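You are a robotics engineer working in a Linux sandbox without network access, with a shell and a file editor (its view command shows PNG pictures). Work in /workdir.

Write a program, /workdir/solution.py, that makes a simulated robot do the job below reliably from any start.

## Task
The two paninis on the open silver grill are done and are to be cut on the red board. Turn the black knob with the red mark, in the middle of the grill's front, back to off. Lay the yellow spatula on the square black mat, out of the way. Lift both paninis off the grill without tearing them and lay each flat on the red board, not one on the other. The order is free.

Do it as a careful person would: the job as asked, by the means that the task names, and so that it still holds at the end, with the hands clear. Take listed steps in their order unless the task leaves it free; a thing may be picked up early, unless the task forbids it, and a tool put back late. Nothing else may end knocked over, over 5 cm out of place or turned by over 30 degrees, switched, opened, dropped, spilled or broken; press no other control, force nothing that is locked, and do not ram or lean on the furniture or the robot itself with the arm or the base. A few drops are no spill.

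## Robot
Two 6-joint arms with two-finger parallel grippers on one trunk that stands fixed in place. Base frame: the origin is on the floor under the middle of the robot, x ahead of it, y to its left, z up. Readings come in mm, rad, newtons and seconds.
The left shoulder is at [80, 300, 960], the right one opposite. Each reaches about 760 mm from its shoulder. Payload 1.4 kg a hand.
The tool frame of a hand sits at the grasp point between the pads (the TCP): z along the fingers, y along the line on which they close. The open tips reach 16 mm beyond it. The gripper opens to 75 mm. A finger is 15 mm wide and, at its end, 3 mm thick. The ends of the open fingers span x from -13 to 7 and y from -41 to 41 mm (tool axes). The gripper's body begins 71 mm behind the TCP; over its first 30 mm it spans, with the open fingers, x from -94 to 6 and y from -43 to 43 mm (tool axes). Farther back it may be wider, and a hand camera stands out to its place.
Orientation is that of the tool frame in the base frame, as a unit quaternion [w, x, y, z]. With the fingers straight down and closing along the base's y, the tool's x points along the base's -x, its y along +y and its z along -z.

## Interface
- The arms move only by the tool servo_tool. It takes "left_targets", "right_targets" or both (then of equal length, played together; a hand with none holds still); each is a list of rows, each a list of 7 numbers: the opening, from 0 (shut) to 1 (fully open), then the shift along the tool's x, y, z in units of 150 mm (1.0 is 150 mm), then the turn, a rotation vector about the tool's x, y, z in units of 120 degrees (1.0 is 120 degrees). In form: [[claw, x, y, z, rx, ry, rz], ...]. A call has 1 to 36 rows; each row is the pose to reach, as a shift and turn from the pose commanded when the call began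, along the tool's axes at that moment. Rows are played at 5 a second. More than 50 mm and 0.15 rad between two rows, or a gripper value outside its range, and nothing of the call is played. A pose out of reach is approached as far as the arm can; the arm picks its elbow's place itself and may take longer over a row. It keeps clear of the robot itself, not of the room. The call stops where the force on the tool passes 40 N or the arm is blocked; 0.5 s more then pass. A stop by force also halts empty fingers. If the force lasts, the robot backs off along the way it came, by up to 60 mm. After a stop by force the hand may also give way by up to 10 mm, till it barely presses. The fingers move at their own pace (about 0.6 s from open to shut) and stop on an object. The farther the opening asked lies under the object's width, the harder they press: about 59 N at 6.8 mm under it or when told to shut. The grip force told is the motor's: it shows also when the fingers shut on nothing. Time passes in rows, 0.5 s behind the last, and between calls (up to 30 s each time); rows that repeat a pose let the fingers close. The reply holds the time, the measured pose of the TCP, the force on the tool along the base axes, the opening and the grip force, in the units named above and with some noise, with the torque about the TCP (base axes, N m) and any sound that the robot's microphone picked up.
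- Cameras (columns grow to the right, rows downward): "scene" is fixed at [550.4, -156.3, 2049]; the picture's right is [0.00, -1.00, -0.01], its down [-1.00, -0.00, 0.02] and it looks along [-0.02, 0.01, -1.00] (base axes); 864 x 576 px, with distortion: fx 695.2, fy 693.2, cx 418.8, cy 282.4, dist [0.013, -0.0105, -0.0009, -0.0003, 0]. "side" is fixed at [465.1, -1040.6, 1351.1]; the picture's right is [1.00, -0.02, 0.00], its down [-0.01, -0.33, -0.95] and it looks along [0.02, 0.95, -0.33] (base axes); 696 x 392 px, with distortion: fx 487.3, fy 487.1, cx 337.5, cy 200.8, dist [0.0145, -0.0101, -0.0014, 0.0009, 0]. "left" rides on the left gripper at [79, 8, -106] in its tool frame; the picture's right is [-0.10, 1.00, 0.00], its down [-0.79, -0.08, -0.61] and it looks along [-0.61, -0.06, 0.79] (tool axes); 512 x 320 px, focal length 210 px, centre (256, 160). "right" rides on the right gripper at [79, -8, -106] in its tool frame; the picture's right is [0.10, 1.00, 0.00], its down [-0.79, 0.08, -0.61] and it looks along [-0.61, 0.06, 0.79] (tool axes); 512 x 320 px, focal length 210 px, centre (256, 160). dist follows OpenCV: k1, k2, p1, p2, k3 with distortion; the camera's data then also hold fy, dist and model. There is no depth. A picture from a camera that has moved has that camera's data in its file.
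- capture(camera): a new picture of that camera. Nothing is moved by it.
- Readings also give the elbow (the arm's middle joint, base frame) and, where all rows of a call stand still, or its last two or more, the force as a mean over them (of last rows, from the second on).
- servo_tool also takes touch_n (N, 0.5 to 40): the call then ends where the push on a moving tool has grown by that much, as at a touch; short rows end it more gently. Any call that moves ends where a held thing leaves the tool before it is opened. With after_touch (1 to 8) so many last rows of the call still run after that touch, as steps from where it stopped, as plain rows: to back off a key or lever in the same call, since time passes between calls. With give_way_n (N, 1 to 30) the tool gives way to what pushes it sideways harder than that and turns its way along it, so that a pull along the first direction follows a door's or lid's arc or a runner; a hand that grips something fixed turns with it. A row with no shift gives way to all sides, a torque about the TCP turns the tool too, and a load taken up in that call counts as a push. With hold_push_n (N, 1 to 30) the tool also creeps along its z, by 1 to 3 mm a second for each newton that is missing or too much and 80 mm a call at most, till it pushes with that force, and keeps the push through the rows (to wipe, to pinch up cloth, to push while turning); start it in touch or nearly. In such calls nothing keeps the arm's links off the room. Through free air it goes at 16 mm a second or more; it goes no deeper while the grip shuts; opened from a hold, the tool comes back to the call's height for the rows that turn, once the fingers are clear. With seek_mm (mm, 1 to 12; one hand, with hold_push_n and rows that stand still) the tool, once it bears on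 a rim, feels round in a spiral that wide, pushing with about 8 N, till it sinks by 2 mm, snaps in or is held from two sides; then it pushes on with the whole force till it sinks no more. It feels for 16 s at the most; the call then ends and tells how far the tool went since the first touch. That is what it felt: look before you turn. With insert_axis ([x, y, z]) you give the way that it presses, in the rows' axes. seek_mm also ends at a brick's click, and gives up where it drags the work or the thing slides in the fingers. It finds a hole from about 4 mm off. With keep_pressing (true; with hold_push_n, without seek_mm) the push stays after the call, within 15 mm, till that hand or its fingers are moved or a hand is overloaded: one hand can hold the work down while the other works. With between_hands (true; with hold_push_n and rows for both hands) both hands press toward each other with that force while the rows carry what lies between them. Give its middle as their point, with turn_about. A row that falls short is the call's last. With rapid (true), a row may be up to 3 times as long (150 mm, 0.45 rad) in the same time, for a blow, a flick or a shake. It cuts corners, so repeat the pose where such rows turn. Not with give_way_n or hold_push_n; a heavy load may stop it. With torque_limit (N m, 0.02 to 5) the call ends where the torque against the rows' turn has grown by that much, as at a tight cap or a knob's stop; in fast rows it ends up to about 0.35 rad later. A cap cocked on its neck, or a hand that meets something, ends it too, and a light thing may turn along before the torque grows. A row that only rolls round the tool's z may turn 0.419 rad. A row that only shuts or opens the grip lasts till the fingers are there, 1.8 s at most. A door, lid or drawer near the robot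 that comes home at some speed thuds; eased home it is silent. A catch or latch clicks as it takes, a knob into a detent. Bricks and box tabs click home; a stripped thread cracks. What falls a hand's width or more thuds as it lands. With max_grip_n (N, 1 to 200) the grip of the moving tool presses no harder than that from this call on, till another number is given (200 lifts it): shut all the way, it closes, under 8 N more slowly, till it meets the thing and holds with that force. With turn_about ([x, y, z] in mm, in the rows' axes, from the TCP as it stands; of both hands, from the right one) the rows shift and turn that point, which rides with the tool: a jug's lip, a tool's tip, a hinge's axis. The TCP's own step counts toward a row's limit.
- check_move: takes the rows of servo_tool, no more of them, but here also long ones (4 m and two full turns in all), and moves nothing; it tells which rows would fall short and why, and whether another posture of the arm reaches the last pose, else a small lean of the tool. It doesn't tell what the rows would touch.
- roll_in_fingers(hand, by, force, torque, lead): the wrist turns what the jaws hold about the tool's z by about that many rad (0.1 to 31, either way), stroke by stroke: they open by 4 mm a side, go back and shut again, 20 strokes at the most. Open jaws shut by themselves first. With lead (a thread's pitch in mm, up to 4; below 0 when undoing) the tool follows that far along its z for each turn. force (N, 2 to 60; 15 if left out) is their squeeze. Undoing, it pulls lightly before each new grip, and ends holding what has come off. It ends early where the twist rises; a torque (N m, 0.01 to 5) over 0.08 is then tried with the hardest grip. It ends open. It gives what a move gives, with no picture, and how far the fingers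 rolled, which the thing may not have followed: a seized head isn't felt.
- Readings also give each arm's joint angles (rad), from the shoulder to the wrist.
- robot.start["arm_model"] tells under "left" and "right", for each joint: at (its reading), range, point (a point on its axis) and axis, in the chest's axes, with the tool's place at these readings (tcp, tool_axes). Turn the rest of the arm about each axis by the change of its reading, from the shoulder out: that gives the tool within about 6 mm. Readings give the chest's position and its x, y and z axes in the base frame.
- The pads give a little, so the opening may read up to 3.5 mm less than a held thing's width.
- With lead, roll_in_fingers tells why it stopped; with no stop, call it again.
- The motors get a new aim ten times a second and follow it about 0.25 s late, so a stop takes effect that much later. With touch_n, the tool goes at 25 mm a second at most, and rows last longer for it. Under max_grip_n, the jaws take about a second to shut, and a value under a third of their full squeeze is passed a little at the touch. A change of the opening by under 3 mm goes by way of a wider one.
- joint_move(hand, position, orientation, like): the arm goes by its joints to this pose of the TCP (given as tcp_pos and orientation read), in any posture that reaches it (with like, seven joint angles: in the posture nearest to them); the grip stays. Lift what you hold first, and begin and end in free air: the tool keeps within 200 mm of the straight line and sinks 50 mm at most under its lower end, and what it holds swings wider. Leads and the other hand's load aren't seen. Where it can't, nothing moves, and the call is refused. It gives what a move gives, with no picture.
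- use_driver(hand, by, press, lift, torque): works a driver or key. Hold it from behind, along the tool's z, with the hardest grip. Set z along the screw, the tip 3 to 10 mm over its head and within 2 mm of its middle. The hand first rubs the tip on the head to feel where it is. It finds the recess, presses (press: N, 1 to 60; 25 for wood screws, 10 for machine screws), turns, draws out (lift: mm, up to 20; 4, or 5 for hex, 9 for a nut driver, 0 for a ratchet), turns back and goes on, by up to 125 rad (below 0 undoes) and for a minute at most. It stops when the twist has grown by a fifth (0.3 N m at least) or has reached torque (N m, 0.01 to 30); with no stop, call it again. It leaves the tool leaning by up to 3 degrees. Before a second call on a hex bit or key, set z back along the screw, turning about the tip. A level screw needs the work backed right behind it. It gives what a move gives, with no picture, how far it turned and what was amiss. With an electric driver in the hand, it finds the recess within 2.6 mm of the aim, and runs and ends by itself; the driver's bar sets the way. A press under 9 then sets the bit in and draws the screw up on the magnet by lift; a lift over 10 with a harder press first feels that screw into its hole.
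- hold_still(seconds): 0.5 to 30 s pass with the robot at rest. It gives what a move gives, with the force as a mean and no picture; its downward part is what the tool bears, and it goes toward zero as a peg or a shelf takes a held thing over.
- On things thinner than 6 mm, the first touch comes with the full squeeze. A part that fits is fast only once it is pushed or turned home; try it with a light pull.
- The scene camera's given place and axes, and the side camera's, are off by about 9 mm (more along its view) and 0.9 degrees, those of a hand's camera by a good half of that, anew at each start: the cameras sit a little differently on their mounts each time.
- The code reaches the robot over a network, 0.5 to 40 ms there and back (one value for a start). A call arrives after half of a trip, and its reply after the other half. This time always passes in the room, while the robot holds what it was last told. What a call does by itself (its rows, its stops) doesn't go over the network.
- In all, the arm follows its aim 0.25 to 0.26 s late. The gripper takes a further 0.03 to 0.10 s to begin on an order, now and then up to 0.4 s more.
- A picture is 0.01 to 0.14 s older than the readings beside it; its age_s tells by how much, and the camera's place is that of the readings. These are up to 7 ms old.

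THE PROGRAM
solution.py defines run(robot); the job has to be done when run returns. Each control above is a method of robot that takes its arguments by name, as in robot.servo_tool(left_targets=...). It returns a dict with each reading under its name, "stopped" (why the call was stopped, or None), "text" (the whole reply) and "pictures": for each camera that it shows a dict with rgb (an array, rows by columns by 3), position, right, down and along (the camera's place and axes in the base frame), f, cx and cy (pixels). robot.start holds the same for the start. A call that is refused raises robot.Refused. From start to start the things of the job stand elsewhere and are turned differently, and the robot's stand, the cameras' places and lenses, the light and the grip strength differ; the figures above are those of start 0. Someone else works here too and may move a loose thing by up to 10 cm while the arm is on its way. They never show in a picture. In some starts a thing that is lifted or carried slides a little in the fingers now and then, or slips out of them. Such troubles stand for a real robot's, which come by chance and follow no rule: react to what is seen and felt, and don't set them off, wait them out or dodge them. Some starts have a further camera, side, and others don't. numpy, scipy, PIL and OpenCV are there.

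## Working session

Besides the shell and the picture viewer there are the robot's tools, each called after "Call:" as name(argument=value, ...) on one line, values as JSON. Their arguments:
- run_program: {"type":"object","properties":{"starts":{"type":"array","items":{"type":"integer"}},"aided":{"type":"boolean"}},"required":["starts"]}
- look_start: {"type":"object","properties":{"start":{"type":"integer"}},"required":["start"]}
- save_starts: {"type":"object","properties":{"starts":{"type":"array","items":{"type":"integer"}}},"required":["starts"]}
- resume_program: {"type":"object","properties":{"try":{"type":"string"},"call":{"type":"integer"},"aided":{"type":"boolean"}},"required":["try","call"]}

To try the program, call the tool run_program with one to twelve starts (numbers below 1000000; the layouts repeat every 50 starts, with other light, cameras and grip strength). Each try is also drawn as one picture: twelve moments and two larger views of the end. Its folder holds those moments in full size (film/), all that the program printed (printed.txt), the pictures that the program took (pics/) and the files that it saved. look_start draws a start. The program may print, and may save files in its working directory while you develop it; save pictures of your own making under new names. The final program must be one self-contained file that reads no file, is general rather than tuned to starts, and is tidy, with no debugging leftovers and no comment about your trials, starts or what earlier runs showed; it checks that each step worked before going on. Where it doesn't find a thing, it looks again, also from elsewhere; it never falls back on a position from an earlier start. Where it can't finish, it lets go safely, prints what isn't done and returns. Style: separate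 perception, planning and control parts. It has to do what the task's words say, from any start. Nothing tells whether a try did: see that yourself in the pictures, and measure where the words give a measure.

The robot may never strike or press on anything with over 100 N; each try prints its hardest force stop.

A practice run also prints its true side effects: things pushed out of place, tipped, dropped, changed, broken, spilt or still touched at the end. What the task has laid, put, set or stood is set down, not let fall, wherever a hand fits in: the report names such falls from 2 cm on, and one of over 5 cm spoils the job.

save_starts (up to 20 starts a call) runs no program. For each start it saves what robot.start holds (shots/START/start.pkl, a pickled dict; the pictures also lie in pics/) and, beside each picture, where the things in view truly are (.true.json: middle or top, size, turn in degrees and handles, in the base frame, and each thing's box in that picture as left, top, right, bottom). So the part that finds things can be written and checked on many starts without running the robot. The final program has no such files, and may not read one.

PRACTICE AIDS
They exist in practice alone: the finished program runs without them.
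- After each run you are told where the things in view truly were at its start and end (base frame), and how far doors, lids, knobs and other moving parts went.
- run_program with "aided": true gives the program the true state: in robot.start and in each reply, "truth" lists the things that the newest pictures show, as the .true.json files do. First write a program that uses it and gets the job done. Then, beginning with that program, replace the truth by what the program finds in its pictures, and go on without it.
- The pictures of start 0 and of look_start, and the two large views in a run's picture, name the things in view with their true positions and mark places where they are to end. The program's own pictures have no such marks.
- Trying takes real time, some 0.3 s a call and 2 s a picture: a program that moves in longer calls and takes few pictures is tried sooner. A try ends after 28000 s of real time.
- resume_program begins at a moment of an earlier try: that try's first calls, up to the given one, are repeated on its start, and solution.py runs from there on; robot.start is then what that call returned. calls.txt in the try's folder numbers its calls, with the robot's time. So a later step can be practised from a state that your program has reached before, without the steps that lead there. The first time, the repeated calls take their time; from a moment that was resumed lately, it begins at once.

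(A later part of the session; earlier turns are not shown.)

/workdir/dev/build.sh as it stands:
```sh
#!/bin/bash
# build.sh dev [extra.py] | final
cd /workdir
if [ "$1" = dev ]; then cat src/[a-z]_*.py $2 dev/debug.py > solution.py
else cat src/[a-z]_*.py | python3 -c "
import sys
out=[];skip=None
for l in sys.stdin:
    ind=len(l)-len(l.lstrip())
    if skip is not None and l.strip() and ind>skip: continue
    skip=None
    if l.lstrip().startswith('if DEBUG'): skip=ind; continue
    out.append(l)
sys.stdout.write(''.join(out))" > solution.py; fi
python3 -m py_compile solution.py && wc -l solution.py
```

Call:
run_program(starts=[500,503,506,509,512,515,518,521,524,527,530,533])

```text
start 500: the program ran to its end; ended at 153 s after 91 calls; force stops 0; side effects: none; picture: runs/052_start500/film.png
truly, at the start (base frame, mm): function dial middle [512.0, -518.0, 957.0], turned to 80.5 degrees (shut 0.0, open 80.0); high heat spatula middle [550.0, -181.0, 936.0], turned -90.0 degrees; table mat top [571.0, 160.0, 916.0], turned 171.0 degrees; panini middle [620.0, -457.0, 1024.0]; board top [550.0, -180.0, 921.0], turned 0.0 degrees; panini middle [616.0, -590.0, 1024.0]; heat dial middle [512.0, -590.0, 956.0], turned to 216.0 degrees (shut 0.0, open 216.0); table mat middle [571.0, 160.0, 913.0], turned 171.0 degrees; dinner plate middle [550.0, 600.0, 922.0], turned -90.0 degrees; top right drawer unit drawer middle [542.0, -590.0, 778.0], slid to 0.0 (shut 0.0, open 475.0); panini grill middle [650.0, -520.0, 974.0], turned -90.0 degrees; left cabinet drawer middle [542.0, 555.0, 778.0], slid to 0.0 (shut 0.0, open 475.0); plastic board middle [550.0, -180.0, 915.0], turned 0.0 degrees
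truly, at the end (base frame, mm): function dial middle [512.0, -518.0, 957.0], turned to -0.4 degrees (shut 0.0, open 80.0); high heat spatula middle [582.0, 149.0, 932.0], turned -54.0 degrees; table mat top [571.0, 158.0, 916.0], turned 171.0 degrees; panini middle [612.0, -174.0, 941.0]; board top [550.0, -180.0, 921.0], turned 0.0 degrees; panini middle [472.0, -199.0, 941.0]; heat dial middle [512.0, -590.0, 956.0], turned to 216.0 degrees (shut 0.0, open 216.0); dinner plate middle [550.0, 600.0, 922.0], turned -90.0 degrees; panini grill middle [650.0, -520.0, 974.0], turned -90.0 degrees; top right drawer unit drawer middle [542.0, -590.0, 778.0], slid to 0.0 (shut 0.0, open 475.0); plastic board middle [550.0, -180.0, 915.0], turned 0.0 degrees
truly, parts that move: function dial turns from 0 (shut) to 80 (open) degrees: 80.5 at the start, -0.5 to 80.5 on the way, -0.4 at the end; heat dial turns from 0 (shut) to 216 (open) degrees: 216 at the start, 216 to 216 on the way, 216 at the end; top right drawer unit drawer slides from 0 (shut) to 475 (open) mm: 0 at the start, 0 to 0 on the way, 0 at the end; left cabinet drawer slides from 0 (shut) to 475 (open) mm: 0 at the start, 0 to 0 on the way, 0 at the end; second right drawer unit drawer slides from 0 (shut) to 475 (open) mm: 0 at the start, 0 to 0 on the way, 0 at the end; upper grill plate turns from 0 (shut) to 21 (open) degrees: 2.6 at the start, 2.1 to 2.6 on the way, 2.1 at the end; grill lid turns from 0 (shut) to 90 (open) degrees: 90 at the start, 90 to 90 on the way, 90 at the end; middle cabinet drawer slides from 0 (shut) to 475 (open) mm: 0 at the start, 0 to 0 on the way, 0 at the end

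start 503: the program ran to its end; ended at 152 s after 89 calls; force stops 0; side effects: none; picture: runs/052_start503/film.png
truly, at the start (base frame, mm): function dial middle [512.0, -518.0, 957.0], turned to 80.5 degrees (shut 0.0, open 80.0); high heat spatula middle [550.0, -181.0, 936.0], turned -90.0 degrees; table mat top [518.0, 241.0, 916.0], turned -91.0 degrees; panini middle [620.0, -457.0, 1024.0]; board top [550.0, -180.0, 921.0], turned 0.0 degrees; panini middle [616.0, -590.0, 1024.0]; table mat middle [518.0, 241.0, 913.0], turned -91.0 degrees; heat dial middle [512.0, -590.0, 956.0], turned to 216.0 degrees (shut 0.0, open 216.0); dinner plate middle [550.0, 600.0, 922.0], turned -90.0 degrees; top right drawer unit drawer middle [542.0, -590.0, 778.0], slid to 0.0 (shut 0.0, open 475.0); panini grill middle [650.0, -520.0, 974.0], turned -90.0 degrees; left cabinet drawer middle [542.0, 555.0, 778.0], slid to 0.0 (shut 0.0, open 475.0); plastic board middle [550.0, -180.0, 915.0], turned 0.0 degrees
truly, at the end (base frame, mm): function dial middle [512.0, -518.0, 957.0], turned to 0.6 degrees (shut 0.0, open 80.0); high heat spatula middle [513.0, 238.0, 932.0], turned -49.0 degrees; table mat top [518.0, 241.0, 916.0], turned -91.0 degrees; panini middle [602.0, -162.0, 941.0]; board top [550.0, -180.0, 921.0], turned 0.0 degrees; panini middle [461.0, -193.0, 941.0]; heat dial middle [512.0, -590.0, 956.0], turned to 216.0 degrees (shut 0.0, open 216.0); dinner plate middle [550.0, 600.0, 922.0], turned -90.0 degrees; panini grill middle [650.0, -520.0, 974.0], turned -90.0 degrees; table mat middle [518.0, 241.0, 913.0], turned -91.0 degrees; top right drawer unit drawer middle [542.0, -590.0, 778.0], slid to 0.0 (shut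 0.0, open 475.0)
truly, parts that move: function dial turns from 0 (shut) to 80 (open) degrees: 80.5 at the start, 0.6 to 80.5 on the way, 0.6 at the end; heat dial turns from 0 (shut) to 216 (open) degrees: 216 at the start, 216 to 216 on the way, 216 at the end; top right drawer unit drawer slides from 0 (shut) to 475 (open) mm: 0 at the start, 0 to 0 on the way, 0 at the end; left cabinet drawer slides from 0 (shut) to 475 (open) mm: 0 at the start, 0 to 0 on the way, 0 at the end; second right drawer unit drawer slides from 0 (shut) to 475 (open) mm: 0 at the start, 0 to 0 on the way, 0 at the end; upper grill plate turns from 0 (shut) to 21 (open) degrees: 2.6 at the start, 2.2 to 2.6 on the way, 2.2 at the end; grill lid turns from 0 (shut) to 90 (open) degrees: 90 at the start, 90 to 90 on the way, 90 at the end; middle cabinet drawer slides from 0 (shut) to 475 (open) mm: 0 at the start, 0 to 0 on the way, 0 at the end

start 506: the program ran to its end; ended at 155 s after 96 calls; force stops 0; side effects: none; picture: runs/052_start506/film.png
truly, at the start (base frame, mm): function dial middle [512.0, -518.0, 957.0], turned to 80.5 degrees (shut 0.0, open 80.0); high heat spatula middle [550.0, -181.0, 936.0], turned -90.0 degrees; table mat top [531.0, 213.0, 916.0], turned 135.0 degrees; panini middle [620.0, -457.0, 1024.0]; board top [550.0, -180.0, 921.0], turned 0.0 degrees; panini middle [616.0, -590.0, 1024.0]; table mat middle [531.0, 213.0, 913.0], turned 135.0 degrees; heat dial middle [512.0, -590.0, 956.0], turned to 216.0 degrees (shut 0.0, open 216.0); dinner plate middle [550.0, 600.0, 922.0], turned -90.0 degrees; top right drawer unit drawer middle [542.0, -590.0, 778.0], slid to 0.0 (shut 0.0, open 475.0); panini grill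 middle [650.0, -520.0, 974.0], turned -90.0 degrees; left cabinet drawer middle [542.0, 555.0, 778.0], slid to 0.0 (shut 0.0, open 475.0); plastic board middle [550.0, -180.0, 915.0], turned 0.0 degrees
truly, at the end (base frame, mm): function dial middle [512.0, -518.0, 957.0], turned to -0.6 degrees (shut 0.0, open 80.0); high heat spatula middle [525.0, 204.0, 932.0], turned -1.0 degrees; table mat top [532.0, 212.0, 916.0], turned 135.0 degrees; panini middle [603.0, -165.0, 941.0]; board top [550.0, -180.0, 921.0], turned 0.0 degrees; panini middle [465.0, -215.0, 941.0]; heat dial middle [512.0, -590.0, 956.0], turned to 216.0 degrees (shut 0.0, open 216.0); dinner plate middle [550.0, 600.0, 922.0], turned -90.0 degrees; panini grill middle [650.0, -520.0, 974.0], turned -90.0 degrees; left cabinet drawer middle [542.0, 555.0, 778.0], slid to 0.0 (shut 0.0, open 475.0); top right drawer unit drawer middle [542.0, -590.0, 778.0], slid to 0.0 (shut 0.0, open 475.0); table mat middle [532.0, 212.0, 913.0], turned 135.0 degrees; plastic board middle [550.0, -180.0, 915.0], turned 0.0 degrees
truly, parts that move: function dial turns from 0 (shut) to 80 (open) degrees: 80.5 at the start, -1.8 to 80.5 on the way, -0.6 at the end; heat dial turns from 0 (shut) to 216 (open) degrees: 216 at the start, 216 to 216 on the way, 216 at the end; top right drawer unit drawer slides from 0 (shut) to 475 (open) mm: 0 at the start, 0 to 0 on the way, 0 at the end; left cabinet drawer slides from 0 (shut) to 475 (open) mm: 0 at the start, 0 to 0 on the way, 0 at the end; second right drawer unit drawer slides from 0 (shut) to 475 (open) mm: 0 at the start, 0 to 0 on the way, 0 at the end; upper grill plate turns from 0 (shut) to 21 (open) degrees: 2.6 at the start, 2.1 to 2.6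 on the way, 2.1 at the end; grill lid turns from 0 (shut) to 90 (open) degrees: 90 at the start, 90 to 90 on the way, 90 at the end; middle cabinet drawer slides from 0 (shut) to 475 (open) mm: 0 at the start, 0 to 0 on the way, 0 at the end

start 509: the program ran to its end; ended at 159 s after 97 calls; force stops 0; side effects: none; picture: runs/052_start509/film.png
truly, at the start (base frame, mm): function dial middle [512.0, -518.0, 957.0], turned to 80.5 degrees (shut 0.0, open 80.0); high heat spatula middle [550.0, -181.0, 936.0], turned -90.0 degrees; table mat top [483.0, 174.0, 916.0], turned 91.0 degrees; panini middle [620.0, -457.0, 1024.0]; board top [550.0, -180.0, 921.0], turned 0.0 degrees; panini middle [616.0, -590.0, 1024.0]; table mat middle [483.0, 174.0, 913.0], turned 91.0 degrees; heat dial middle [512.0, -590.0, 956.0], turned to 216.0 degrees (shut 0.0, open 216.0); dinner plate middle [550.0, 600.0, 922.0], turned -90.0 degrees; top right drawer unit drawer middle [542.0, -590.0, 778.0], slid to 0.0 (shut 0.0, open 475.0); panini grill middle [650.0, -520.0, 974.0], turned -90.0 degrees; left cabinet drawer middle [542.0, 555.0, 778.0], slid to 0.0 (shut 0.0, open 475.0); plastic board middle [550.0, -180.0, 915.0], turned 0.0 degrees
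truly, at the end (base frame, mm): function dial middle [512.0, -518.0, 957.0], turned to 0.0 degrees (shut 0.0, open 80.0); high heat spatula middle [490.0, 157.0, 932.0], turned -44.0 degrees; table mat top [483.0, 174.0, 916.0], turned 91.0 degrees; panini middle [609.0, -181.0, 941.0]; board top [550.0, -180.0, 921.0], turned 0.0 degrees; panini middle [473.0, -202.0, 941.0]; heat dial middle [512.0, -590.0, 956.0], turned to 216.0 degrees (shut 0.0, open 216.0); dinner plate middle [550.0, 600.0, 922.0], turned -90.0 degrees; panini grill middle [650.0, -520.0, 974.0], turned -90.0 degrees; left cabinet drawer middle [542.0, 555.0, 778.0], slid to 0.0 (shut 0.0, open 475.0); top right drawer unit drawer middle [542.0, -590.0, 778.0], slid to 0.0 (shut 0.0, open 475.0); table mat middle [483.0, 174.0, 913.0], turned 91.0 degrees; drip drawer middle [660.0, -632.0, 929.0], slid to 0.0 (shut 0.0, open 95.0); plastic board middle [550.0, -180.0, 915.0], turned 0.0 degrees
truly, parts that move: function dial turns from 0 (shut) to 80 (open) degrees: 80.5 at the start, -0 to 80.5 on the way, 0 at the end; heat dial turns from 0 (shut) to 216 (open) degrees: 216 at the start, 216 to 216 on the way, 216 at the end; top right drawer unit drawer slides from 0 (shut) to 475 (open) mm: 0 at the start, 0 to 0 on the way, 0 at the end; left cabinet drawer slides from 0 (shut) to 475 (open) mm: 0 at the start, 0 to 0 on the way, 0 at the end; drip drawer slides from 0 (shut) to 95 (open) mm: 0 at the start, 0 to 0 on the way, 0 at the end; second right drawer unit drawer slides from 0 (shut) to 475 (open) mm: 0 at the start, 0 to 0 on the way, 0 at the end; upper grill plate turns from 0 (shut) to 21 (open) degrees: 2.6 at the start, 1.2 to 2.6 on the way, 1.2 at the end; grill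 lid turns from 0 (shut) to 90 (open) degrees: 90 at the start, 90 to 90 on the way, 90 at the end

start 512: the program ran to its end; ended at 146 s after 88 calls; force stops 0; side effects: none; picture: runs/052_start512/film.png
truly, at the start (base frame, mm): function dial middle [512.0, -518.0, 957.0], turned to 80.5 degrees (shut 0.0, open 80.0); high heat spatula middle [550.0, -181.0, 936.0], turned -90.0 degrees; table mat top [528.0, 195.0, 916.0], turned -107.0 degrees; panini middle [620.0, -457.0, 1024.0]; board top [550.0, -180.0, 921.0], turned 0.0 degrees; panini middle [616.0, -590.0, 1024.0]; table mat middle [528.0, 195.0, 913.0], turned -107.0 degrees; heat dial middle [512.0, -590.0, 956.0], turned to 216.0 degrees (shut 0.0, open 216.0); dinner plate middle [550.0, 600.0, 922.0], turned -90.0 degrees; top right drawer unit drawer middle [542.0, -590.0, 778.0], slid to 0.0 (shut 0.0, open 475.0); panini grill middle [650.0, -520.0, 974.0], turned -90.0 degrees; left cabinet drawer middle [542.0, 555.0, 778.0], slid to 0.0 (shut 0.0, open 475.0); plastic board middle [550.0, -180.0, 915.0], turned 0.0 degrees
truly, at the end (base frame, mm): function dial middle [512.0, -518.0, 957.0], turned to 0.4 degrees (shut 0.0, open 80.0); high heat spatula middle [520.0, 174.0, 932.0], turned -60.0 degrees; table mat top [525.0, 191.0, 916.0], turned -107.0 degrees; panini middle [608.0, -167.0, 941.0]; board top [550.0, -180.0, 921.0], turned 0.0 degrees; panini middle [467.0, -194.0, 941.0]; heat dial middle [512.0, -590.0, 956.0], turned to 216.0 degrees (shut 0.0, open 216.0); dinner plate middle [550.0, 600.0, 922.0], turned -90.0 degrees; panini grill middle [650.0, -520.0, 974.0], turned -90.0 degrees; left cabinet drawer middle [542.0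, 555.0, 778.0], slid to 0.0 (shut 0.0, open 475.0); top right drawer unit drawer middle [542.0, -590.0, 778.0], slid to 0.0 (shut 0.0, open 475.0); table mat middle [525.0, 191.0, 913.0], turned -107.0 degrees; plastic board middle [550.0, -180.0, 915.0], turned 0.0 degrees
truly, parts that move: function dial turns from 0 (shut) to 80 (open) degrees: 80.5 at the start, 0.3 to 80.5 on the way, 0.4 at the end; heat dial turns from 0 (shut) to 216 (open) degrees: 216 at the start, 216 to 216 on the way, 216 at the end; top right drawer unit drawer slides from 0 (shut) to 475 (open) mm: 0 at the start, 0 to 0 on the way, 0 at the end; left cabinet drawer slides from 0 (shut) to 475 (open) mm: 0 at the start, 0 to 0 on the way, 0 at the end; second right drawer unit drawer slides from 0 (shut) to 475 (open) mm: 0 at the start, 0 to 0 on the way, 0 at the end; upper grill plate turns from 0 (shut) to 21 (open) degrees: 2.6 at the start, 2.1 to 2.6 on the way, 2.1 at the end; grill lid turns from 0 (shut) to 90 (open) degrees: 90 at the start, 90 to 90 on the way, 90 at the end; middle cabinet drawer slides from 0 (shut) to 475 (open) mm: 0 at the start, 0 to 0 on the way, 0 at the end

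start 515: the program ran to its end; ended at 151 s after 91 calls; force stops 0; side effects: none; picture: runs/052_start515/film.png
truly, at the start (base frame, mm): function dial middle [512.0, -468.0, 957.0], turned to 80.5 degrees (shut 0.0, open 80.0); high heat spatula middle [550.0, -131.0, 936.0], turned -90.0 degrees; table mat top [535.0, 272.0, 916.0], turned 68.0 degrees; panini middle [620.0, -407.0, 1024.0]; board top [550.0, -130.0, 921.0], turned 0.0 degrees; panini middle [616.0, -540.0, 1024.0]; table mat middle [535.0, 272.0, 913.0], turned 68.0 degrees; heat dial middle [512.0, -540.0, 956.0], turned to 216.0 degrees (shut 0.0, open 216.0); top right drawer unit drawer middle [542.0, -540.0, 778.0], slid to 0.0 (shut 0.0, open 475.0); panini grill middle [650.0, -470.0, 974.0], turned -90.0 degrees; middle cabinet drawer middle [542.0, 35.0, 778.0], slid to 0.0 (shut 0.0, open 475.0); dinner plate middle [550.0, 650.0, 922.0], turned -90.0 degrees
truly, at the end (base frame, mm): function dial middle [512.0, -468.0, 957.0], turned to -0.9 degrees (shut 0.0, open 80.0); high heat spatula middle [530.0, 260.0, 932.0], turned -68.0 degrees; table mat top [535.0, 272.0, 916.0], turned 68.0 degrees; panini middle [606.0, -124.0, 941.0]; board top [550.0, -130.0, 921.0], turned 0.0 degrees; panini middle [468.0, -173.0, 941.0]; heat dial middle [512.0, -540.0, 956.0], turned to 216.0 degrees (shut 0.0, open 216.0); dinner plate middle [550.0, 650.0, 922.0], turned -90.0 degrees; table mat middle [535.0, 272.0, 913.0], turned 68.0 degrees; panini grill middle [650.0, -470.0, 974.0], turned -90.0 degrees; top right drawer unit drawer middle [542.0, -540.0, 778.0], slid to 0.0 (shut 0.0, open 475.0); drip drawer middle [660.0, -582.0, 929.0], slid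 to 0.0 (shut 0.0, open 95.0)
truly, parts that move: function dial turns from 0 (shut) to 80 (open) degrees: 80.5 at the start, -0.9 to 80.5 on the way, -0.9 at the end; heat dial turns from 0 (shut) to 216 (open) degrees: 216 at the start, 216 to 216 on the way, 216 at the end; top right drawer unit drawer slides from 0 (shut) to 475 (open) mm: 0 at the start, 0 to 0 on the way, 0 at the end; middle cabinet drawer slides from 0 (shut) to 475 (open) mm: 0 at the start, 0 to 0 on the way, 0 at the end; drip drawer slides from 0 (shut) to 95 (open) mm: 0 at the start, 0 to 0 on the way, 0 at the end; second right drawer unit drawer slides from 0 (shut) to 475 (open) mm: 0 at the start, 0 to 0 on the way, 0 at the end; upper grill plate turns from 0 (shut) to 21 (open) degrees: 2.6 at the start, 2.1 to 2.6 on the way, 2.1 at the end; grill lid turns from 0 (shut) to 90 (open) degrees: 90 at the start, 90 to 90 on the way, 90 at the end

start 518: the program ran to its end; ended at 147 s after 89 calls; force stops 0; side effects: none; picture: runs/052_start518/film.png
truly, at the start (base frame, mm): function dial middle [512.0, -518.0, 957.0], turned to 80.5 degrees (shut 0.0, open 80.0); high heat spatula middle [550.0, -181.0, 936.0], turned -90.0 degrees; table mat top [483.0, 235.0, 916.0], turned 25.0 degrees; panini middle [620.0, -457.0, 1024.0]; board top [550.0, -180.0, 921.0], turned 0.0 degrees; panini middle [616.0, -590.0, 1024.0]; table mat middle [483.0, 235.0, 913.0], turned 25.0 degrees; heat dial middle [512.0, -590.0, 956.0], turned to 216.0 degrees (shut 0.0, open 216.0); dinner plate middle [550.0, 600.0, 922.0], turned -90.0 degrees; top right drawer unit drawer middle [542.0, -590.0, 778.0], slid to 0.0 (shut 0.0, open 475.0); panini grill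 middle [650.0, -520.0, 974.0], turned -90.0 degrees; left cabinet drawer middle [542.0, 555.0, 778.0], slid to 0.0 (shut 0.0, open 475.0); plastic board middle [550.0, -180.0, 915.0], turned 0.0 degrees
truly, at the end (base frame, mm): function dial middle [512.0, -518.0, 957.0], turned to 0.7 degrees (shut 0.0, open 80.0); high heat spatula middle [479.0, 229.0, 932.0], turned -17.0 degrees; table mat top [483.0, 235.0, 916.0], turned 25.0 degrees; panini middle [606.0, -163.0, 941.0]; board top [550.0, -180.0, 921.0], turned 0.0 degrees; panini middle [465.0, -191.0, 941.0]; heat dial middle [512.0, -590.0, 956.0], turned to 216.0 degrees (shut 0.0, open 216.0); dinner plate middle [550.0, 600.0, 922.0], turned -90.0 degrees; table mat middle [483.0, 235.0, 913.0], turned 25.0 degrees; panini grill middle [650.0, -520.0, 974.0], turned -90.0 degrees; left cabinet drawer middle [542.0, 555.0, 778.0], slid to 0.0 (shut 0.0, open 475.0); top right drawer unit drawer middle [542.0, -590.0, 778.0], slid to 0.0 (shut 0.0, open 475.0)
truly, parts that move: function dial turns from 0 (shut) to 80 (open) degrees: 80.5 at the start, 0.7 to 80.5 on the way, 0.7 at the end; heat dial turns from 0 (shut) to 216 (open) degrees: 216 at the start, 216 to 216 on the way, 216 at the end; top right drawer unit drawer slides from 0 (shut) to 475 (open) mm: 0 at the start, 0 to 0 on the way, 0 at the end; left cabinet drawer slides from 0 (shut) to 475 (open) mm: 0 at the start, 0 to 0 on the way, 0 at the end; second right drawer unit drawer slides from 0 (shut) to 475 (open) mm: 0 at the start, 0 to 0 on the way, 0 at the end; upper grill plate turns from 0 (shut) to 21 (open) degrees: 2.6 at the start, 2.1 to 2.6 on the way, 2.1 at the end; grill lid turns from 0 (shut) to 90 (open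) degrees: 90 at the start, 90 to 90 on the way, 90 at the end; middle cabinet drawer slides from 0 (shut) to 475 (open) mm: 0 at the start, 0 to 0 on the way, 0 at the end

start 521: the program ran to its end; ended at 125 s after 74 calls; force stops 0; side effects: none; picture: runs/052_start521/film.png
truly, at the start (base frame, mm): function dial middle [512.0, -518.0, 957.0], turned to 80.5 degrees (shut 0.0, open 80.0); high heat spatula middle [550.0, -181.0, 936.0], turned -90.0 degrees; table mat top [483.0, 165.0, 916.0], turned 84.0 degrees; panini middle [620.0, -457.0, 1024.0]; board top [550.0, -180.0, 921.0], turned 0.0 degrees; panini middle [616.0, -590.0, 1024.0]; table mat middle [483.0, 165.0, 913.0], turned 84.0 degrees; heat dial middle [512.0, -590.0, 956.0], turned to 216.0 degrees (shut 0.0, open 216.0); dinner plate middle [550.0, 600.0, 922.0], turned -90.0 degrees; top right drawer unit drawer middle [542.0, -590.0, 778.0], slid to 0.0 (shut 0.0, open 475.0); panini grill middle [650.0, -520.0, 974.0], turned -90.0 degrees; left cabinet drawer middle [542.0, 555.0, 778.0], slid to 0.0 (shut 0.0, open 475.0); plastic board middle [550.0, -180.0, 915.0], turned 0.0 degrees
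truly, at the end (base frame, mm): function dial middle [512.0, -518.0, 957.0], turned to -0.5 degrees (shut 0.0, open 80.0); high heat spatula middle [487.0, 136.0, 932.0], turned -58.0 degrees; table mat top [483.0, 165.0, 916.0], turned 84.0 degrees; panini middle [611.0, -171.0, 941.0]; board top [551.0, -180.0, 921.0], turned 0.0 degrees; panini middle [471.0, -200.0, 941.0]; heat dial middle [512.0, -590.0, 956.0], turned to 216.0 degrees (shut 0.0, open 216.0); dinner plate middle [550.0, 600.0, 922.0], turned -90.0 degrees; panini grill middle [650.0, -520.0, 974.0], turned -90.0 degrees; left cabinet drawer middle [542.0, 555.0, 778.0], slid to 0.0 (shut 0.0, open 475.0); top right drawer unit drawer middle [542.0, -590.0, 778.0], slid to 0.0 (shut 0.0, open 475.0); table mat middle [483.0, 165.0, 913.0], turned 84.0 degrees; plastic board middle [551.0, -180.0, 915.0], turned 0.0 degrees
truly, parts that move: function dial turns from 0 (shut) to 80 (open) degrees: 80.5 at the start, -0.5 to 80.5 on the way, -0.5 at the end; heat dial turns from 0 (shut) to 216 (open) degrees: 216 at the start, 216 to 216 on the way, 216 at the end; top right drawer unit drawer slides from 0 (shut) to 475 (open) mm: 0 at the start, 0 to 0 on the way, 0 at the end; left cabinet drawer slides from 0 (shut) to 475 (open) mm: 0 at the start, 0 to 0 on the way, 0 at the end; second right drawer unit drawer slides from 0 (shut) to 475 (open) mm: 0 at the start, 0 to 0 on the way, 0 at the end; upper grill plate turns from 0 (shut) to 21 (open) degrees: 2.6 at the start, 2 to 2.6 on the way, 2 at the end; grill lid turns from 0 (shut) to 90 (open) degrees: 90 at the start, 90 to 90 on the way, 90 at the end; middle cabinet drawer slides from 0 (shut) to 475 (open) mm: 0 at the start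, 0 to 0 on the way, 0 at the end

start 524: the program ran to its end; ended at 197 s after 117 calls; force stops 0; side effects: none; picture: runs/052_start524/film.png
truly, at the start (base frame, mm): function dial middle [512.0, -518.0, 957.0], turned to 80.5 degrees (shut 0.0, open 80.0); high heat spatula middle [550.0, -181.0, 936.0], turned -90.0 degrees; table mat top [482.0, 249.0, 916.0], turned 12.0 degrees; panini middle [620.0, -457.0, 1024.0]; board top [550.0, -180.0, 921.0], turned 0.0 degrees; panini middle [616.0, -590.0, 1024.0]; table mat middle [482.0, 249.0, 913.0], turned 12.0 degrees; heat dial middle [512.0, -590.0, 956.0], turned to 216.0 degrees (shut 0.0, open 216.0); dinner plate middle [550.0, 600.0, 922.0], turned -90.0 degrees; top right drawer unit drawer middle [542.0, -590.0, 778.0], slid to 0.0 (shut 0.0, open 475.0); panini grill middle [650.0, -520.0, 974.0], turned -90.0 degrees; left cabinet drawer middle [542.0, 555.0, 778.0], slid to 0.0 (shut 0.0, open 475.0); plastic board middle [550.0, -180.0, 915.0], turned 0.0 degrees
truly, at the end (base frame, mm): function dial middle [512.0, -518.0, 957.0], turned to -0.2 degrees (shut 0.0, open 80.0); high heat spatula middle [490.0, 255.0, 932.0], turned -31.0 degrees; table mat top [489.0, 256.0, 916.0], turned 13.0 degrees; panini middle [603.0, -158.0, 941.0]; board top [550.0, -180.0, 921.0], turned 0.0 degrees; panini middle [717.0, -620.0, 1025.0]; heat dial middle [512.0, -590.0, 956.0], turned to 216.0 degrees (shut 0.0, open 216.0); dinner plate middle [550.0, 600.0, 922.0], turned -90.0 degrees; table mat middle [489.0, 256.0, 913.0], turned 13.0 degrees; left cabinet drawer middle [542.0, 555.0, 778.0], slid to 0.0 (shut 0.0, open 475.0); panini grill middle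 [650.0, -520.0, 974.0], turned -90.0 degrees; top right drawer unit drawer middle [542.0, -590.0, 778.0], slid to 0.0 (shut 0.0, open 475.0)
truly, parts that move: function dial turns from 0 (shut) to 80 (open) degrees: 80.5 at the start, -0.6 to 80.5 on the way, -0.2 at the end; heat dial turns from 0 (shut) to 216 (open) degrees: 216 at the start, 216 to 216 on the way, 216 at the end; top right drawer unit drawer slides from 0 (shut) to 475 (open) mm: 0 at the start, 0 to 0 on the way, 0 at the end; left cabinet drawer slides from 0 (shut) to 475 (open) mm: 0 at the start, 0 to 0 on the way, 0 at the end; second right drawer unit drawer slides from 0 (shut) to 475 (open) mm: 0 at the start, 0 to 0 on the way, 0 at the end; upper grill plate turns from 0 (shut) to 21 (open) degrees: 2.6 at the start, 0.9 to 2.6 on the way, 0.9 at the end; grill lid turns from 0 (shut) to 90 (open) degrees: 90 at the start, 90 to 90 on the way, 90 at the end; middle cabinet drawer slides from 0 (shut) to 475 (open) mm: 0 at the start, 0 to 0 on the way, 0 at the end
panini: the fingers found no good hold on it
panini: none can be taken to the board
panini: none can be taken to the board
panini: none can be taken to the board
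panini: none can be taken to the board
panini: none can be taken to the board
panini: none can be taken to the board
panini: none can be taken to the board
Not done: the paninis are not both on the board.

start 527: the program ran to its end; ended at 150 s after 88 calls; force stops 0; side effects: none; picture: runs/052_start527/film.png
truly, at the start (base frame, mm): function dial middle [512.0, -568.0, 957.0], turned to 80.5 degrees (shut 0.0, open 80.0); high heat spatula middle [550.0, -231.0, 936.0], turned -90.0 degrees; table mat top [527.0, 217.0, 916.0], turned 89.0 degrees; panini middle [620.0, -507.0, 1024.0]; board top [550.0, -230.0, 921.0], turned 0.0 degrees; panini middle [616.0, -640.0, 1024.0]; table mat middle [527.0, 217.0, 913.0], turned 89.0 degrees; heat dial middle [512.0, -640.0, 956.0], turned to 216.0 degrees (shut 0.0, open 216.0); dinner plate middle [550.0, 550.0, 922.0], turned -90.0 degrees; left cabinet drawer middle [542.0, 505.0, 778.0], slid to 0.0 (shut 0.0, open 475.0); plastic board middle [550.0, -230.0, 915.0], turned 0.0 degrees; panini grill middle [650.0, -570.0, 974.0], turned -90.0 degrees; top right drawer unit drawer middle [542.0, -640.0, 778.0], slid to 0.0 (shut 0.0, open 475.0)
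truly, at the end (base frame, mm): function dial middle [512.0, -568.0, 957.0], turned to -0.6 degrees (shut 0.0, open 80.0); high heat spatula middle [529.0, 207.0, 932.0], turned -51.0 degrees; table mat top [527.0, 217.0, 916.0], turned 89.0 degrees; panini middle [610.0, -226.0, 941.0]; board top [550.0, -230.0, 921.0], turned 0.0 degrees; panini middle [456.0, -269.0, 941.0]; heat dial middle [512.0, -640.0, 956.0], turned to 216.0 degrees (shut 0.0, open 216.0); dinner plate middle [550.0, 550.0, 922.0], turned -90.0 degrees; panini grill middle [650.0, -570.0, 974.0], turned -90.0 degrees; table mat middle [527.0, 217.0, 913.0], turned 89.0 degrees; plastic board middle [550.0, -230.0, 915.0], turned 0.0 degrees; top right drawer unit drawer middle [542.0, -640.0, 778.0], slid to 0.0 (shut 0.0, open 475.0); drip drawer middle [660.0, -682.0, 929.0], slid to 0.0 (shut 0.0, open 95.0)
truly, parts that move: function dial turns from 0 (shut) to 80 (open) degrees: 80.5 at the start, -1.7 to 80.5 on the way, -0.6 at the end; heat dial turns from 0 (shut) to 216 (open) degrees: 216 at the start, 216 to 216 on the way, 216 at the end; left cabinet drawer slides from 0 (shut) to 475 (open) mm: 0 at the start, 0 to 0 on the way, 0 at the end; top right drawer unit drawer slides from 0 (shut) to 475 (open) mm: 0 at the start, 0 to 0 on the way, 0 at the end; drip drawer slides from 0 (shut) to 95 (open) mm: 0 at the start, 0 to 0 on the way, 0 at the end; second right drawer unit drawer slides from 0 (shut) to 475 (open) mm: 0 at the start, 0 to 0 on the way, 0 at the end; upper grill plate turns from 0 (shut) to 21 (open) degrees: 2.6 at the start, 2 to 2.6 on the way, 2 at the end; grill lid turns from 0 (shut) to 90 (open) degrees: 90 at the start, 90 to 90 on the way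, 90 at the end

start 530: the program ran to its end; ended at 129 s after 77 calls; force stops 0; side effects: none; picture: runs/052_start530/film.png
truly, at the start (base frame, mm): function dial middle [512.0, -518.0, 957.0], turned to 80.5 degrees (shut 0.0, open 80.0); high heat spatula middle [550.0, -181.0, 936.0], turned -90.0 degrees; table mat top [467.0, 170.0, 916.0], turned 75.0 degrees; panini middle [620.0, -457.0, 1024.0]; board top [550.0, -180.0, 921.0], turned 0.0 degrees; panini middle [616.0, -590.0, 1024.0]; table mat middle [467.0, 170.0, 913.0], turned 75.0 degrees; heat dial middle [512.0, -590.0, 956.0], turned to 216.0 degrees (shut 0.0, open 216.0); dinner plate middle [550.0, 600.0, 922.0], turned -90.0 degrees; top right drawer unit drawer middle [542.0, -590.0, 778.0], slid to 0.0 (shut 0.0, open 475.0); panini grill middle [650.0, -520.0, 974.0], turned -90.0 degrees; left cabinet drawer middle [542.0, 555.0, 778.0], slid to 0.0 (shut 0.0, open 475.0); plastic board middle [550.0, -180.0, 915.0], turned 0.0 degrees
truly, at the end (base frame, mm): function dial middle [512.0, -518.0, 957.0], turned to -0.4 degrees (shut 0.0, open 80.0); high heat spatula middle [462.0, 152.0, 932.0], turned -49.0 degrees; table mat top [467.0, 170.0, 916.0], turned 75.0 degrees; panini middle [596.0, -160.0, 941.0]; board top [550.0, -180.0, 921.0], turned 0.0 degrees; panini middle [461.0, -210.0, 941.0]; heat dial middle [512.0, -590.0, 956.0], turned to 216.0 degrees (shut 0.0, open 216.0); dinner plate middle [550.0, 600.0, 922.0], turned -90.0 degrees; panini grill middle [650.0, -520.0, 974.0], turned -90.0 degrees; left cabinet drawer middle [542.0, 555.0, 778.0], slid to 0.0 (shut 0.0, open 475.0); top right drawer unit drawer middle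 [542.0, -590.0, 778.0], slid to 0.0 (shut 0.0, open 475.0); table mat middle [467.0, 170.0, 913.0], turned 75.0 degrees; plastic board middle [550.0, -180.0, 915.0], turned 0.0 degrees
truly, parts that move: function dial turns from 0 (shut) to 80 (open) degrees: 80.5 at the start, -0.4 to 80.5 on the way, -0.4 at the end; heat dial turns from 0 (shut) to 216 (open) degrees: 216 at the start, 216 to 216 on the way, 216 at the end; top right drawer unit drawer slides from 0 (shut) to 475 (open) mm: 0 at the start, 0 to 0 on the way, 0 at the end; left cabinet drawer slides from 0 (shut) to 475 (open) mm: 0 at the start, 0 to 0 on the way, 0 at the end; second right drawer unit drawer slides from 0 (shut) to 475 (open) mm: 0 at the start, 0 to 0 on the way, 0 at the end; upper grill plate turns from 0 (shut) to 21 (open) degrees: 2.6 at the start, 2 to 2.6 on the way, 2 at the end; grill lid turns from 0 (shut) to 90 (open) degrees: 90 at the start, 90 to 90 on the way, 90 at the end; middle cabinet drawer slides from 0 (shut) to 475 (open) mm: 0 at the start, 0 to 0 on the way, 0 at the end

start 533: the program ran to its end; ended at 142 s after 85 calls; force stops 0; side effects: none; picture: runs/052_start533/film.png
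truly, at the start (base frame, mm): function dial middle [512.0, -518.0, 957.0], turned to 80.5 degrees (shut 0.0, open 80.0); high heat spatula middle [550.0, -181.0, 936.0], turned -90.0 degrees; table mat top [507.0, 226.0, 916.0], turned 161.0 degrees; panini middle [620.0, -457.0, 1024.0]; board top [550.0, -180.0, 921.0], turned 0.0 degrees; panini middle [616.0, -590.0, 1024.0]; table mat middle [507.0, 226.0, 913.0], turned 161.0 degrees; heat dial middle [512.0, -590.0, 956.0], turned to 216.0 degrees (shut 0.0, open 216.0); dinner plate middle [550.0, 600.0, 922.0], turned -90.0 degrees; top right drawer unit drawer middle [542.0, -590.0, 778.0], slid to 0.0 (shut 0.0, open 475.0); panini grill middle [650.0, -520.0, 974.0], turned -90.0 degrees; left cabinet drawer middle [542.0, 555.0, 778.0], slid to 0.0 (shut 0.0, open 475.0); plastic board middle [550.0, -180.0, 915.0], turned 0.0 degrees
truly, at the end (base frame, mm): function dial middle [512.0, -518.0, 957.0], turned to -0.7 degrees (shut 0.0, open 80.0); high heat spatula middle [489.0, 205.0, 932.0], turned -60.0 degrees; table mat top [507.0, 226.0, 916.0], turned 161.0 degrees; panini middle [602.0, -171.0, 941.0]; board top [550.0, -180.0, 921.0], turned 0.0 degrees; panini middle [466.0, -225.0, 941.0]; heat dial middle [512.0, -590.0, 956.0], turned to 216.0 degrees (shut 0.0, open 216.0); dinner plate middle [550.0, 600.0, 922.0], turned -90.0 degrees; panini grill middle [650.0, -520.0, 974.0], turned -90.0 degrees; table mat middle [507.0, 226.0, 913.0], turned 161.0 degrees; top right drawer unit drawer middle [542.0, -590.0, 778.0], slid to 0.0 (shut 0.0, open 475.0); plastic board middle [550.0, -180.0, 915.0], turned 0.0 degrees
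truly, parts that move: function dial turns from 0 (shut) to 80 (open) degrees: 80.5 at the start, -0.7 to 80.5 on the way, -0.7 at the end; heat dial turns from 0 (shut) to 216 (open) degrees: 216 at the start, 216 to 216 on the way, 216 at the end; top right drawer unit drawer slides from 0 (shut) to 475 (open) mm: 0 at the start, 0 to 0 on the way, 0 at the end; left cabinet drawer slides from 0 (shut) to 475 (open) mm: 0 at the start, 0 to 0 on the way, 0 at the end; second right drawer unit drawer slides from 0 (shut) to 475 (open) mm: 0 at the start, 0 to 0 on the way, 0 at the end; upper grill plate turns from 0 (shut) to 21 (open) degrees: 2.6 at the start, 2.1 to 2.6 on the way, 2.1 at the end; grill lid turns from 0 (shut) to 90 (open) degrees: 90 at the start, 90 to 90 on the way, 90 at the end; middle cabinet drawer slides from 0 (shut) to 475 (open) mm: 0 at the start, 0 to 0 on the way, 0 at the end
```

```bash
cd /workdir; cat runs/052_start524/calls.txt | cut -c1-200 | sed -n '60,120p'; ls runs/052_start524/pics | tail -40
```

```text
60 98.8 s servo_tool
61 99.8 s servo_tool
62 100.7 s servo_tool
63 102.6 s servo_tool
64 103.5 s servo_tool
65 105.7 s servo_tool
66 110.8 s servo_tool
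67 110.8 s capture
68 111.9 s servo_tool
69 112.6 s servo_tool
70 115.1 s servo_tool
71 116.9 s servo_tool
72 118.4 s servo_tool
73 122.1 s servo_tool
74 122.1 s capture
75 127.0 s servo_tool
76 127.0 s capture
77 128.1 s servo_tool
78 128.8 s servo_tool
79 129.5 s servo_tool
80 130.9 s servo_tool
81 131.6 s servo_tool
82 132.3 s servo_tool
83 134.0 s servo_tool
84 134.9 s servo_tool
85 135.7 s servo_tool
86 136.5 s servo_tool
87 137.8 s servo_tool
88 138.8 s servo_tool
89 144.1 s servo_tool
90 145.1 s servo_tool
91 146.0 s servo_tool
92 147.7 s servo_tool
93 149.0 s servo_tool
94 149.8 s servo_tool
95 155.5 s servo_tool
96 156.6 s servo_tool
97 157.9 s servo_tool
98 158.6 s servo_tool
99 164.4 s servo_tool
100 165.3 s servo_tool
101 166.2 s servo_tool
102 167.3 s servo_tool
103 168.0 s servo_tool
104 168.8 s servo_tool
105 174.1 s servo_tool
106 175.2 s servo_tool
107 175.9 s servo_tool
108 177.4 s servo_tool
109 180.2 s servo_tool
110 180.2 s capture
111 182.7 s capture
112 185.1 s capture
113 187.4 s capture
114 189.6 s capture
115 191.8 s capture
116 194.3 s capture
117 196.7 s capture
018_right.json
018_right.png
022_scene.json
022_scene.png
025_right.json
025_right.png
034_scene.json
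034_scene.png
043_scene.json
043_scene.png
046_left.json
046_left.png
057_scene.json
057_scene.png
064_scene.json
064_scene.png
066_right.json
066_right.png
084_scene.json
084_scene.png
092_scene.json
092_scene.png
094_right.json
094_right.png
134_scene.json
134_scene.png
135_scene.json
135_scene.png
136_scene.json
136_scene.png
137_scene.json
137_scene.png
138_scene.json
138_scene.png
139_scene.json
139_scene.png
140_scene.json
140_scene.png
141_scene.json
141_scene.png
```

View /workdir/runs/052_start524/film.png

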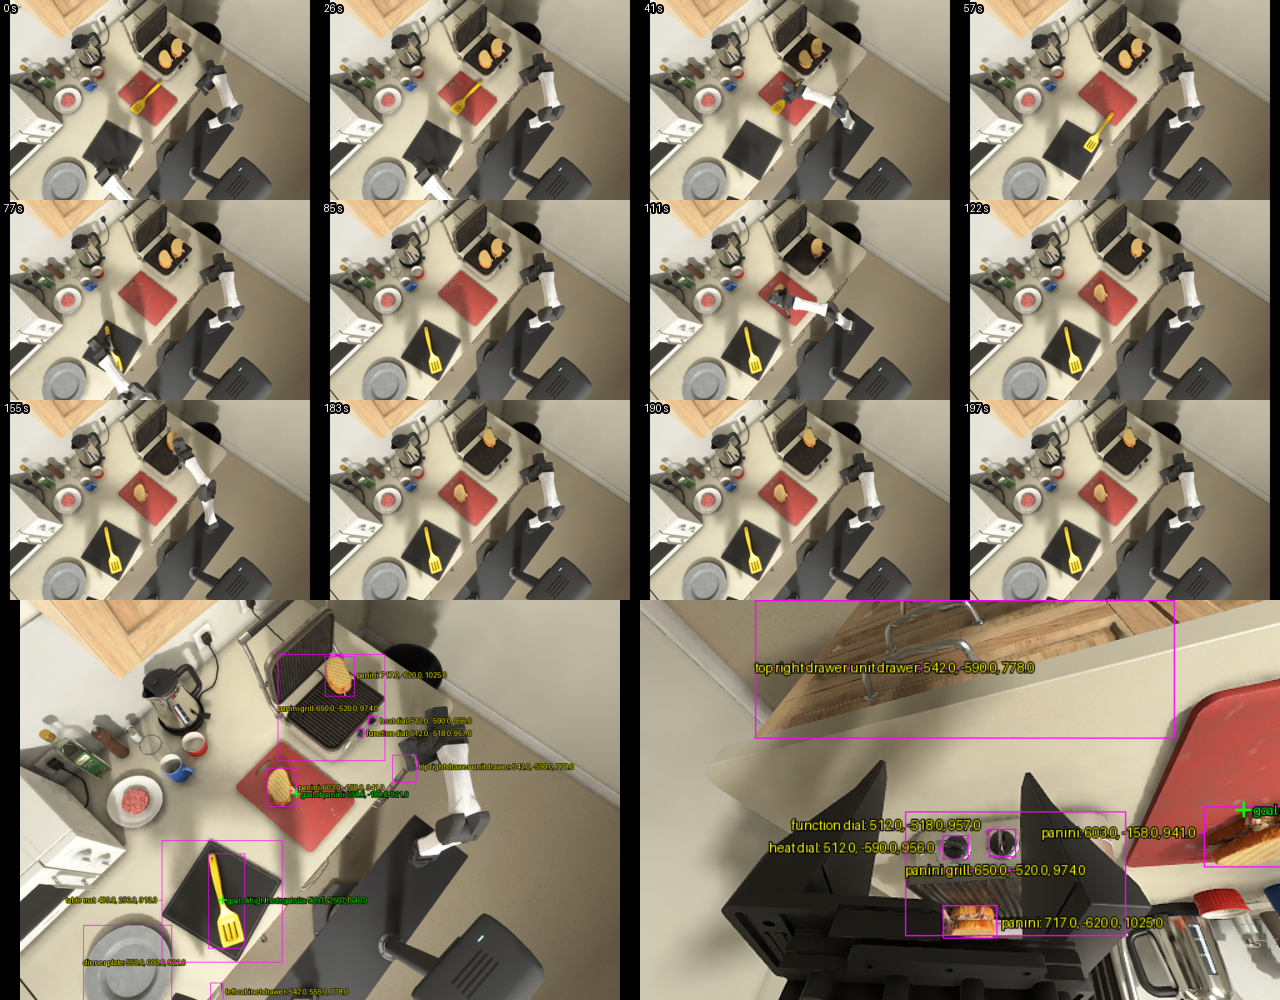

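```bash
cd /workdir; cp solution.py /tmp/final_052.py; cat dev/debug.py; cat dev/x_resume.py; cat dev/hp.py; dev/build.sh dev
```

```text
# ---- development only ----
import pickle, traceback
DEBUG = True
np.set_printoptions(precision=1, suppress=True, linewidth=200)
_seen = set()
def _truth(r):
    global _seen
    out = []
    for t in r.get('truth', []):
        if t['name'] == 'function dial': out.append(f"K{t['now']}")
        if t['name'] == 'panini': out.append('P' + ','.join(str(int(v)) for v in t['centre']))
        if t['name'] in ('table mat', 'plastic board') and 'centre' in t: out.append(t['name'][-3].upper() + ','.join(str(int(v)) for v in t['centre']))
        if 'spatula' in t['name']: out.append('S' + ','.join(str(int(v)) for v in t['centre']) + f"/{t.get('yaw')}/{t.get('tilt')}")
    new = [o for o in out if o not in _seen]; _seen = set(out)
    return ' '.join(new)
def _report(s, n):
    r, h = s.reply, s.hand
    import inspect
    who = [f.function for f in inspect.stack()[2:5]]
    e = s.pose.p - s.target.p
    extra = [x for x in r['text'].split('\n') if not x.startswith(('left_', 'right_', 'time', 'chest', 'stopped')) and 'joints allow' not in x]
    print(f"{r['time']:.1f} {h[0]} {who[1] if who[0]=='follow' else who[0]} n{n} p{s.pose.p.round().astype(int)} e{e} {s.pose.gap(s.target)[1]:.1f}d F{np.round(r[h+'_force']).astype(int)} M{np.round(np.array(r[h+'_moment'])*100).astype(int)} w{s.width} g{r[h+'_grasp_force']} {_truth(r)} {r['stopped'] or ''} {' | '.join(extra)}")
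Arm.report = _report
def _tell(j):
    s = j.scene; f = lambda p: p and f"{p.p.round().astype(int)}{p.yaw:.0f}"
    print("SCENE", "G", f(s.plate), "B", f(s.board), "M", f(s.mat), "S", f(s.spatula), s.spatula and s.mat and round(spatula_margin(s.spatula, s.mat)), [(f(p.pose), s.board and round(panini_margin(p, s))) for p in s.paninis])
Job.tell = _tell
class Recorder:
    def __init__(s, robot): s._r = robot; s._last = robot.start; s._n = 0
    def __getattr__(s, k): return getattr(s._r, k)
    def servo_tool(s, **kw):
        s._last = s._r.servo_tool(**kw); return s._last
    def capture(s, **kw):
        r = s._r.capture(**kw); s._n += 1
        pickle.dump({**r, 'reading': s._last}, open(f"c{s._n:02d}_{kw['camera']}.pkl", 'wb')); print(f"   pic c{s._n:02d}_{kw['camera']}")
        return r
_run = run
def run(robot):
    pickle.dump(robot.start, open('start.pkl', 'wb'))
    try: _run(Recorder(robot))
    except Exception: print(traceback.format_exc())
    print(' ' * 3000, end='')
Arm.snap = lambda s: s.robot.capture(camera=s.hand)
def describe(t):
    if not t: return None
    h = t.hold; R = h.grip.R
    return f"{t.hand} mat={t.onto_mat} neck={h.by_neck} along {h.grip.p[0]:.0f} tilt {np.degrees(np.arcsin(R[2,0])):.0f} lean {np.degrees(np.arcsin(R[2,1])):.0f} skew {h.grasp.gap(h.grip)[1]:.0f} cost {h.awkwardness:.0f}"


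# ---- development probe: go on from a moment at which both arms are parked, the knob is off ----
def run(robot):
    now = robot.start
    saved = pickle.load(open('/workdir/shots/%d/start.pkl' % RESUMED, 'rb'))
    robot.start = saved
    job = Job(robot)
    robot._last = now
    for arm in job.arms.values():
        arm.reply = now; arm.command = arm.target = arm.home
    guess = knob_pose(job.scene.plate); arm = job.arms['right']
    knob = job.inspect(arm, knob_view(guess), lambda v: measure_knob(v, guess, (-15, 0, 15)), 'no knob')
    job.drift = (knob.pose.p - guess.p) * [1, 1, 0]; job.knob = replace(knob, angle=0, lit=False)
    job.ATTEMPTS = dict(job.ATTEMPTS, panini=0)
    job.survey(); job.work()
import cv2, numpy as np, pickle, sys
from scipy.spatial.transform import Rotation
ims=[]
for a in sys.argv[1:]:
    run,n=a.split(':'); import glob
    f=glob.glob(f'/workdir/runs/{run}/c{int(n):02d}_*.pkl')[0]; r=pickle.load(open(f,'rb')); h=list(r['pictures'])[0]
    im=cv2.resize(cv2.cvtColor(np.array(r['pictures'][h]['rgb']),cv2.COLOR_RGB2BGR),(512,320)); cv2.putText(im,a,(5,20),0,0.6,(255,255,0),2); ims.append(im)
    if h!='scene':
        q=r['reading'][h+'_orientation']; R=Rotation.from_quat([q[1],q[2],q[3],q[0]]).as_matrix()
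        print(a,h,r['reading'][h+'_tcp_pos'],'lean',np.degrees(np.arcsin(R[2,1])).round(),'tilt',np.degrees(np.arcsin(R[2,0])).round(), [(t['centre'],t['yaw'],t['tilt']) for t in r.get('truth',[]) if 'spatula' in t['name']][:1])
while len(ims)%3: ims.append(0*ims[0])
cv2.imwrite('/workdir/view/a.png',np.vstack([np.hstack(ims[i:i+3]) for i in range(0,len(ims),3)]))
1658 solution.py
```

Call:
run_program(starts=[524], aided=true)

```text
start 524: the program ran to its end; ended at 155 s after 106 calls; force stops 0; side effects: none; picture: runs/053_start524/film.png
truly, at the start (base frame, mm): function dial middle [512.0, -518.0, 957.0], turned to 80.5 degrees (shut 0.0, open 80.0); high heat spatula middle [550.0, -181.0, 936.0], turned -90.0 degrees; table mat top [482.0, 249.0, 916.0], turned 12.0 degrees; panini middle [620.0, -457.0, 1024.0]; board top [550.0, -180.0, 921.0], turned 0.0 degrees; panini middle [616.0, -590.0, 1024.0]; table mat middle [482.0, 249.0, 913.0], turned 12.0 degrees; heat dial middle [512.0, -590.0, 956.0], turned to 216.0 degrees (shut 0.0, open 216.0); dinner plate middle [550.0, 600.0, 922.0], turned -90.0 degrees; top right drawer unit drawer middle [542.0, -590.0, 778.0], slid to 0.0 (shut 0.0, open 475.0); panini grill middle [650.0, -520.0, 974.0], turned -90.0 degrees; left cabinet drawer middle [542.0, 555.0, 778.0], slid to 0.0 (shut 0.0, open 475.0); plastic board middle [550.0, -180.0, 915.0], turned 0.0 degrees
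truly, at the end (base frame, mm): function dial middle [512.0, -518.0, 957.0], turned to -0.2 degrees (shut 0.0, open 80.0); high heat spatula middle [489.0, 256.0, 932.0], turned -30.0 degrees; table mat top [488.0, 255.0, 916.0], turned 12.0 degrees; panini middle [609.0, -159.0, 941.0]; board top [550.0, -180.0, 921.0], turned 0.0 degrees; panini middle [482.0, -195.0, 941.0]; heat dial middle [512.0, -590.0, 956.0], turned to 216.0 degrees (shut 0.0, open 216.0); dinner plate middle [550.0, 600.0, 922.0], turned -90.0 degrees; table mat middle [488.0, 255.0, 913.0], turned 12.0 degrees; left cabinet drawer middle [542.0, 555.0, 778.0], slid to 0.0 (shut 0.0, open 475.0); panini grill middle [650.0, -520.0, 974.0], turned -90.0 degrees; top right drawer unit drawer middle [542.0, -590.0, 778.0], slid to 0.0 (shut 0.0, open 475.0)
truly, parts that move: function dial turns from 0 (shut) to 80 (open) degrees: 80.5 at the start, -0.5 to 80.5 on the way, -0.2 at the end; heat dial turns from 0 (shut) to 216 (open) degrees: 216 at the start, 216 to 216 on the way, 216 at the end; top right drawer unit drawer slides from 0 (shut) to 475 (open) mm: 0 at the start, 0 to 0 on the way, 0 at the end; left cabinet drawer slides from 0 (shut) to 475 (open) mm: 0 at the start, 0 to 0 on the way, 0 at the end; second right drawer unit drawer slides from 0 (shut) to 475 (open) mm: 0 at the start, 0 to 0 on the way, 0 at the end; upper grill plate turns from 0 (shut) to 21 (open) degrees: 2.6 at the start, 1.3 to 2.6 on the way, 1.3 at the end; grill lid turns from 0 (shut) to 90 (open) degrees: 90 at the start, 90 to 90 on the way, 90 at the end; middle cabinet drawer slides from 0 (shut) to 475 (open) mm: 0 at the start, 0 to 0 on the way, 0 at the end
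```

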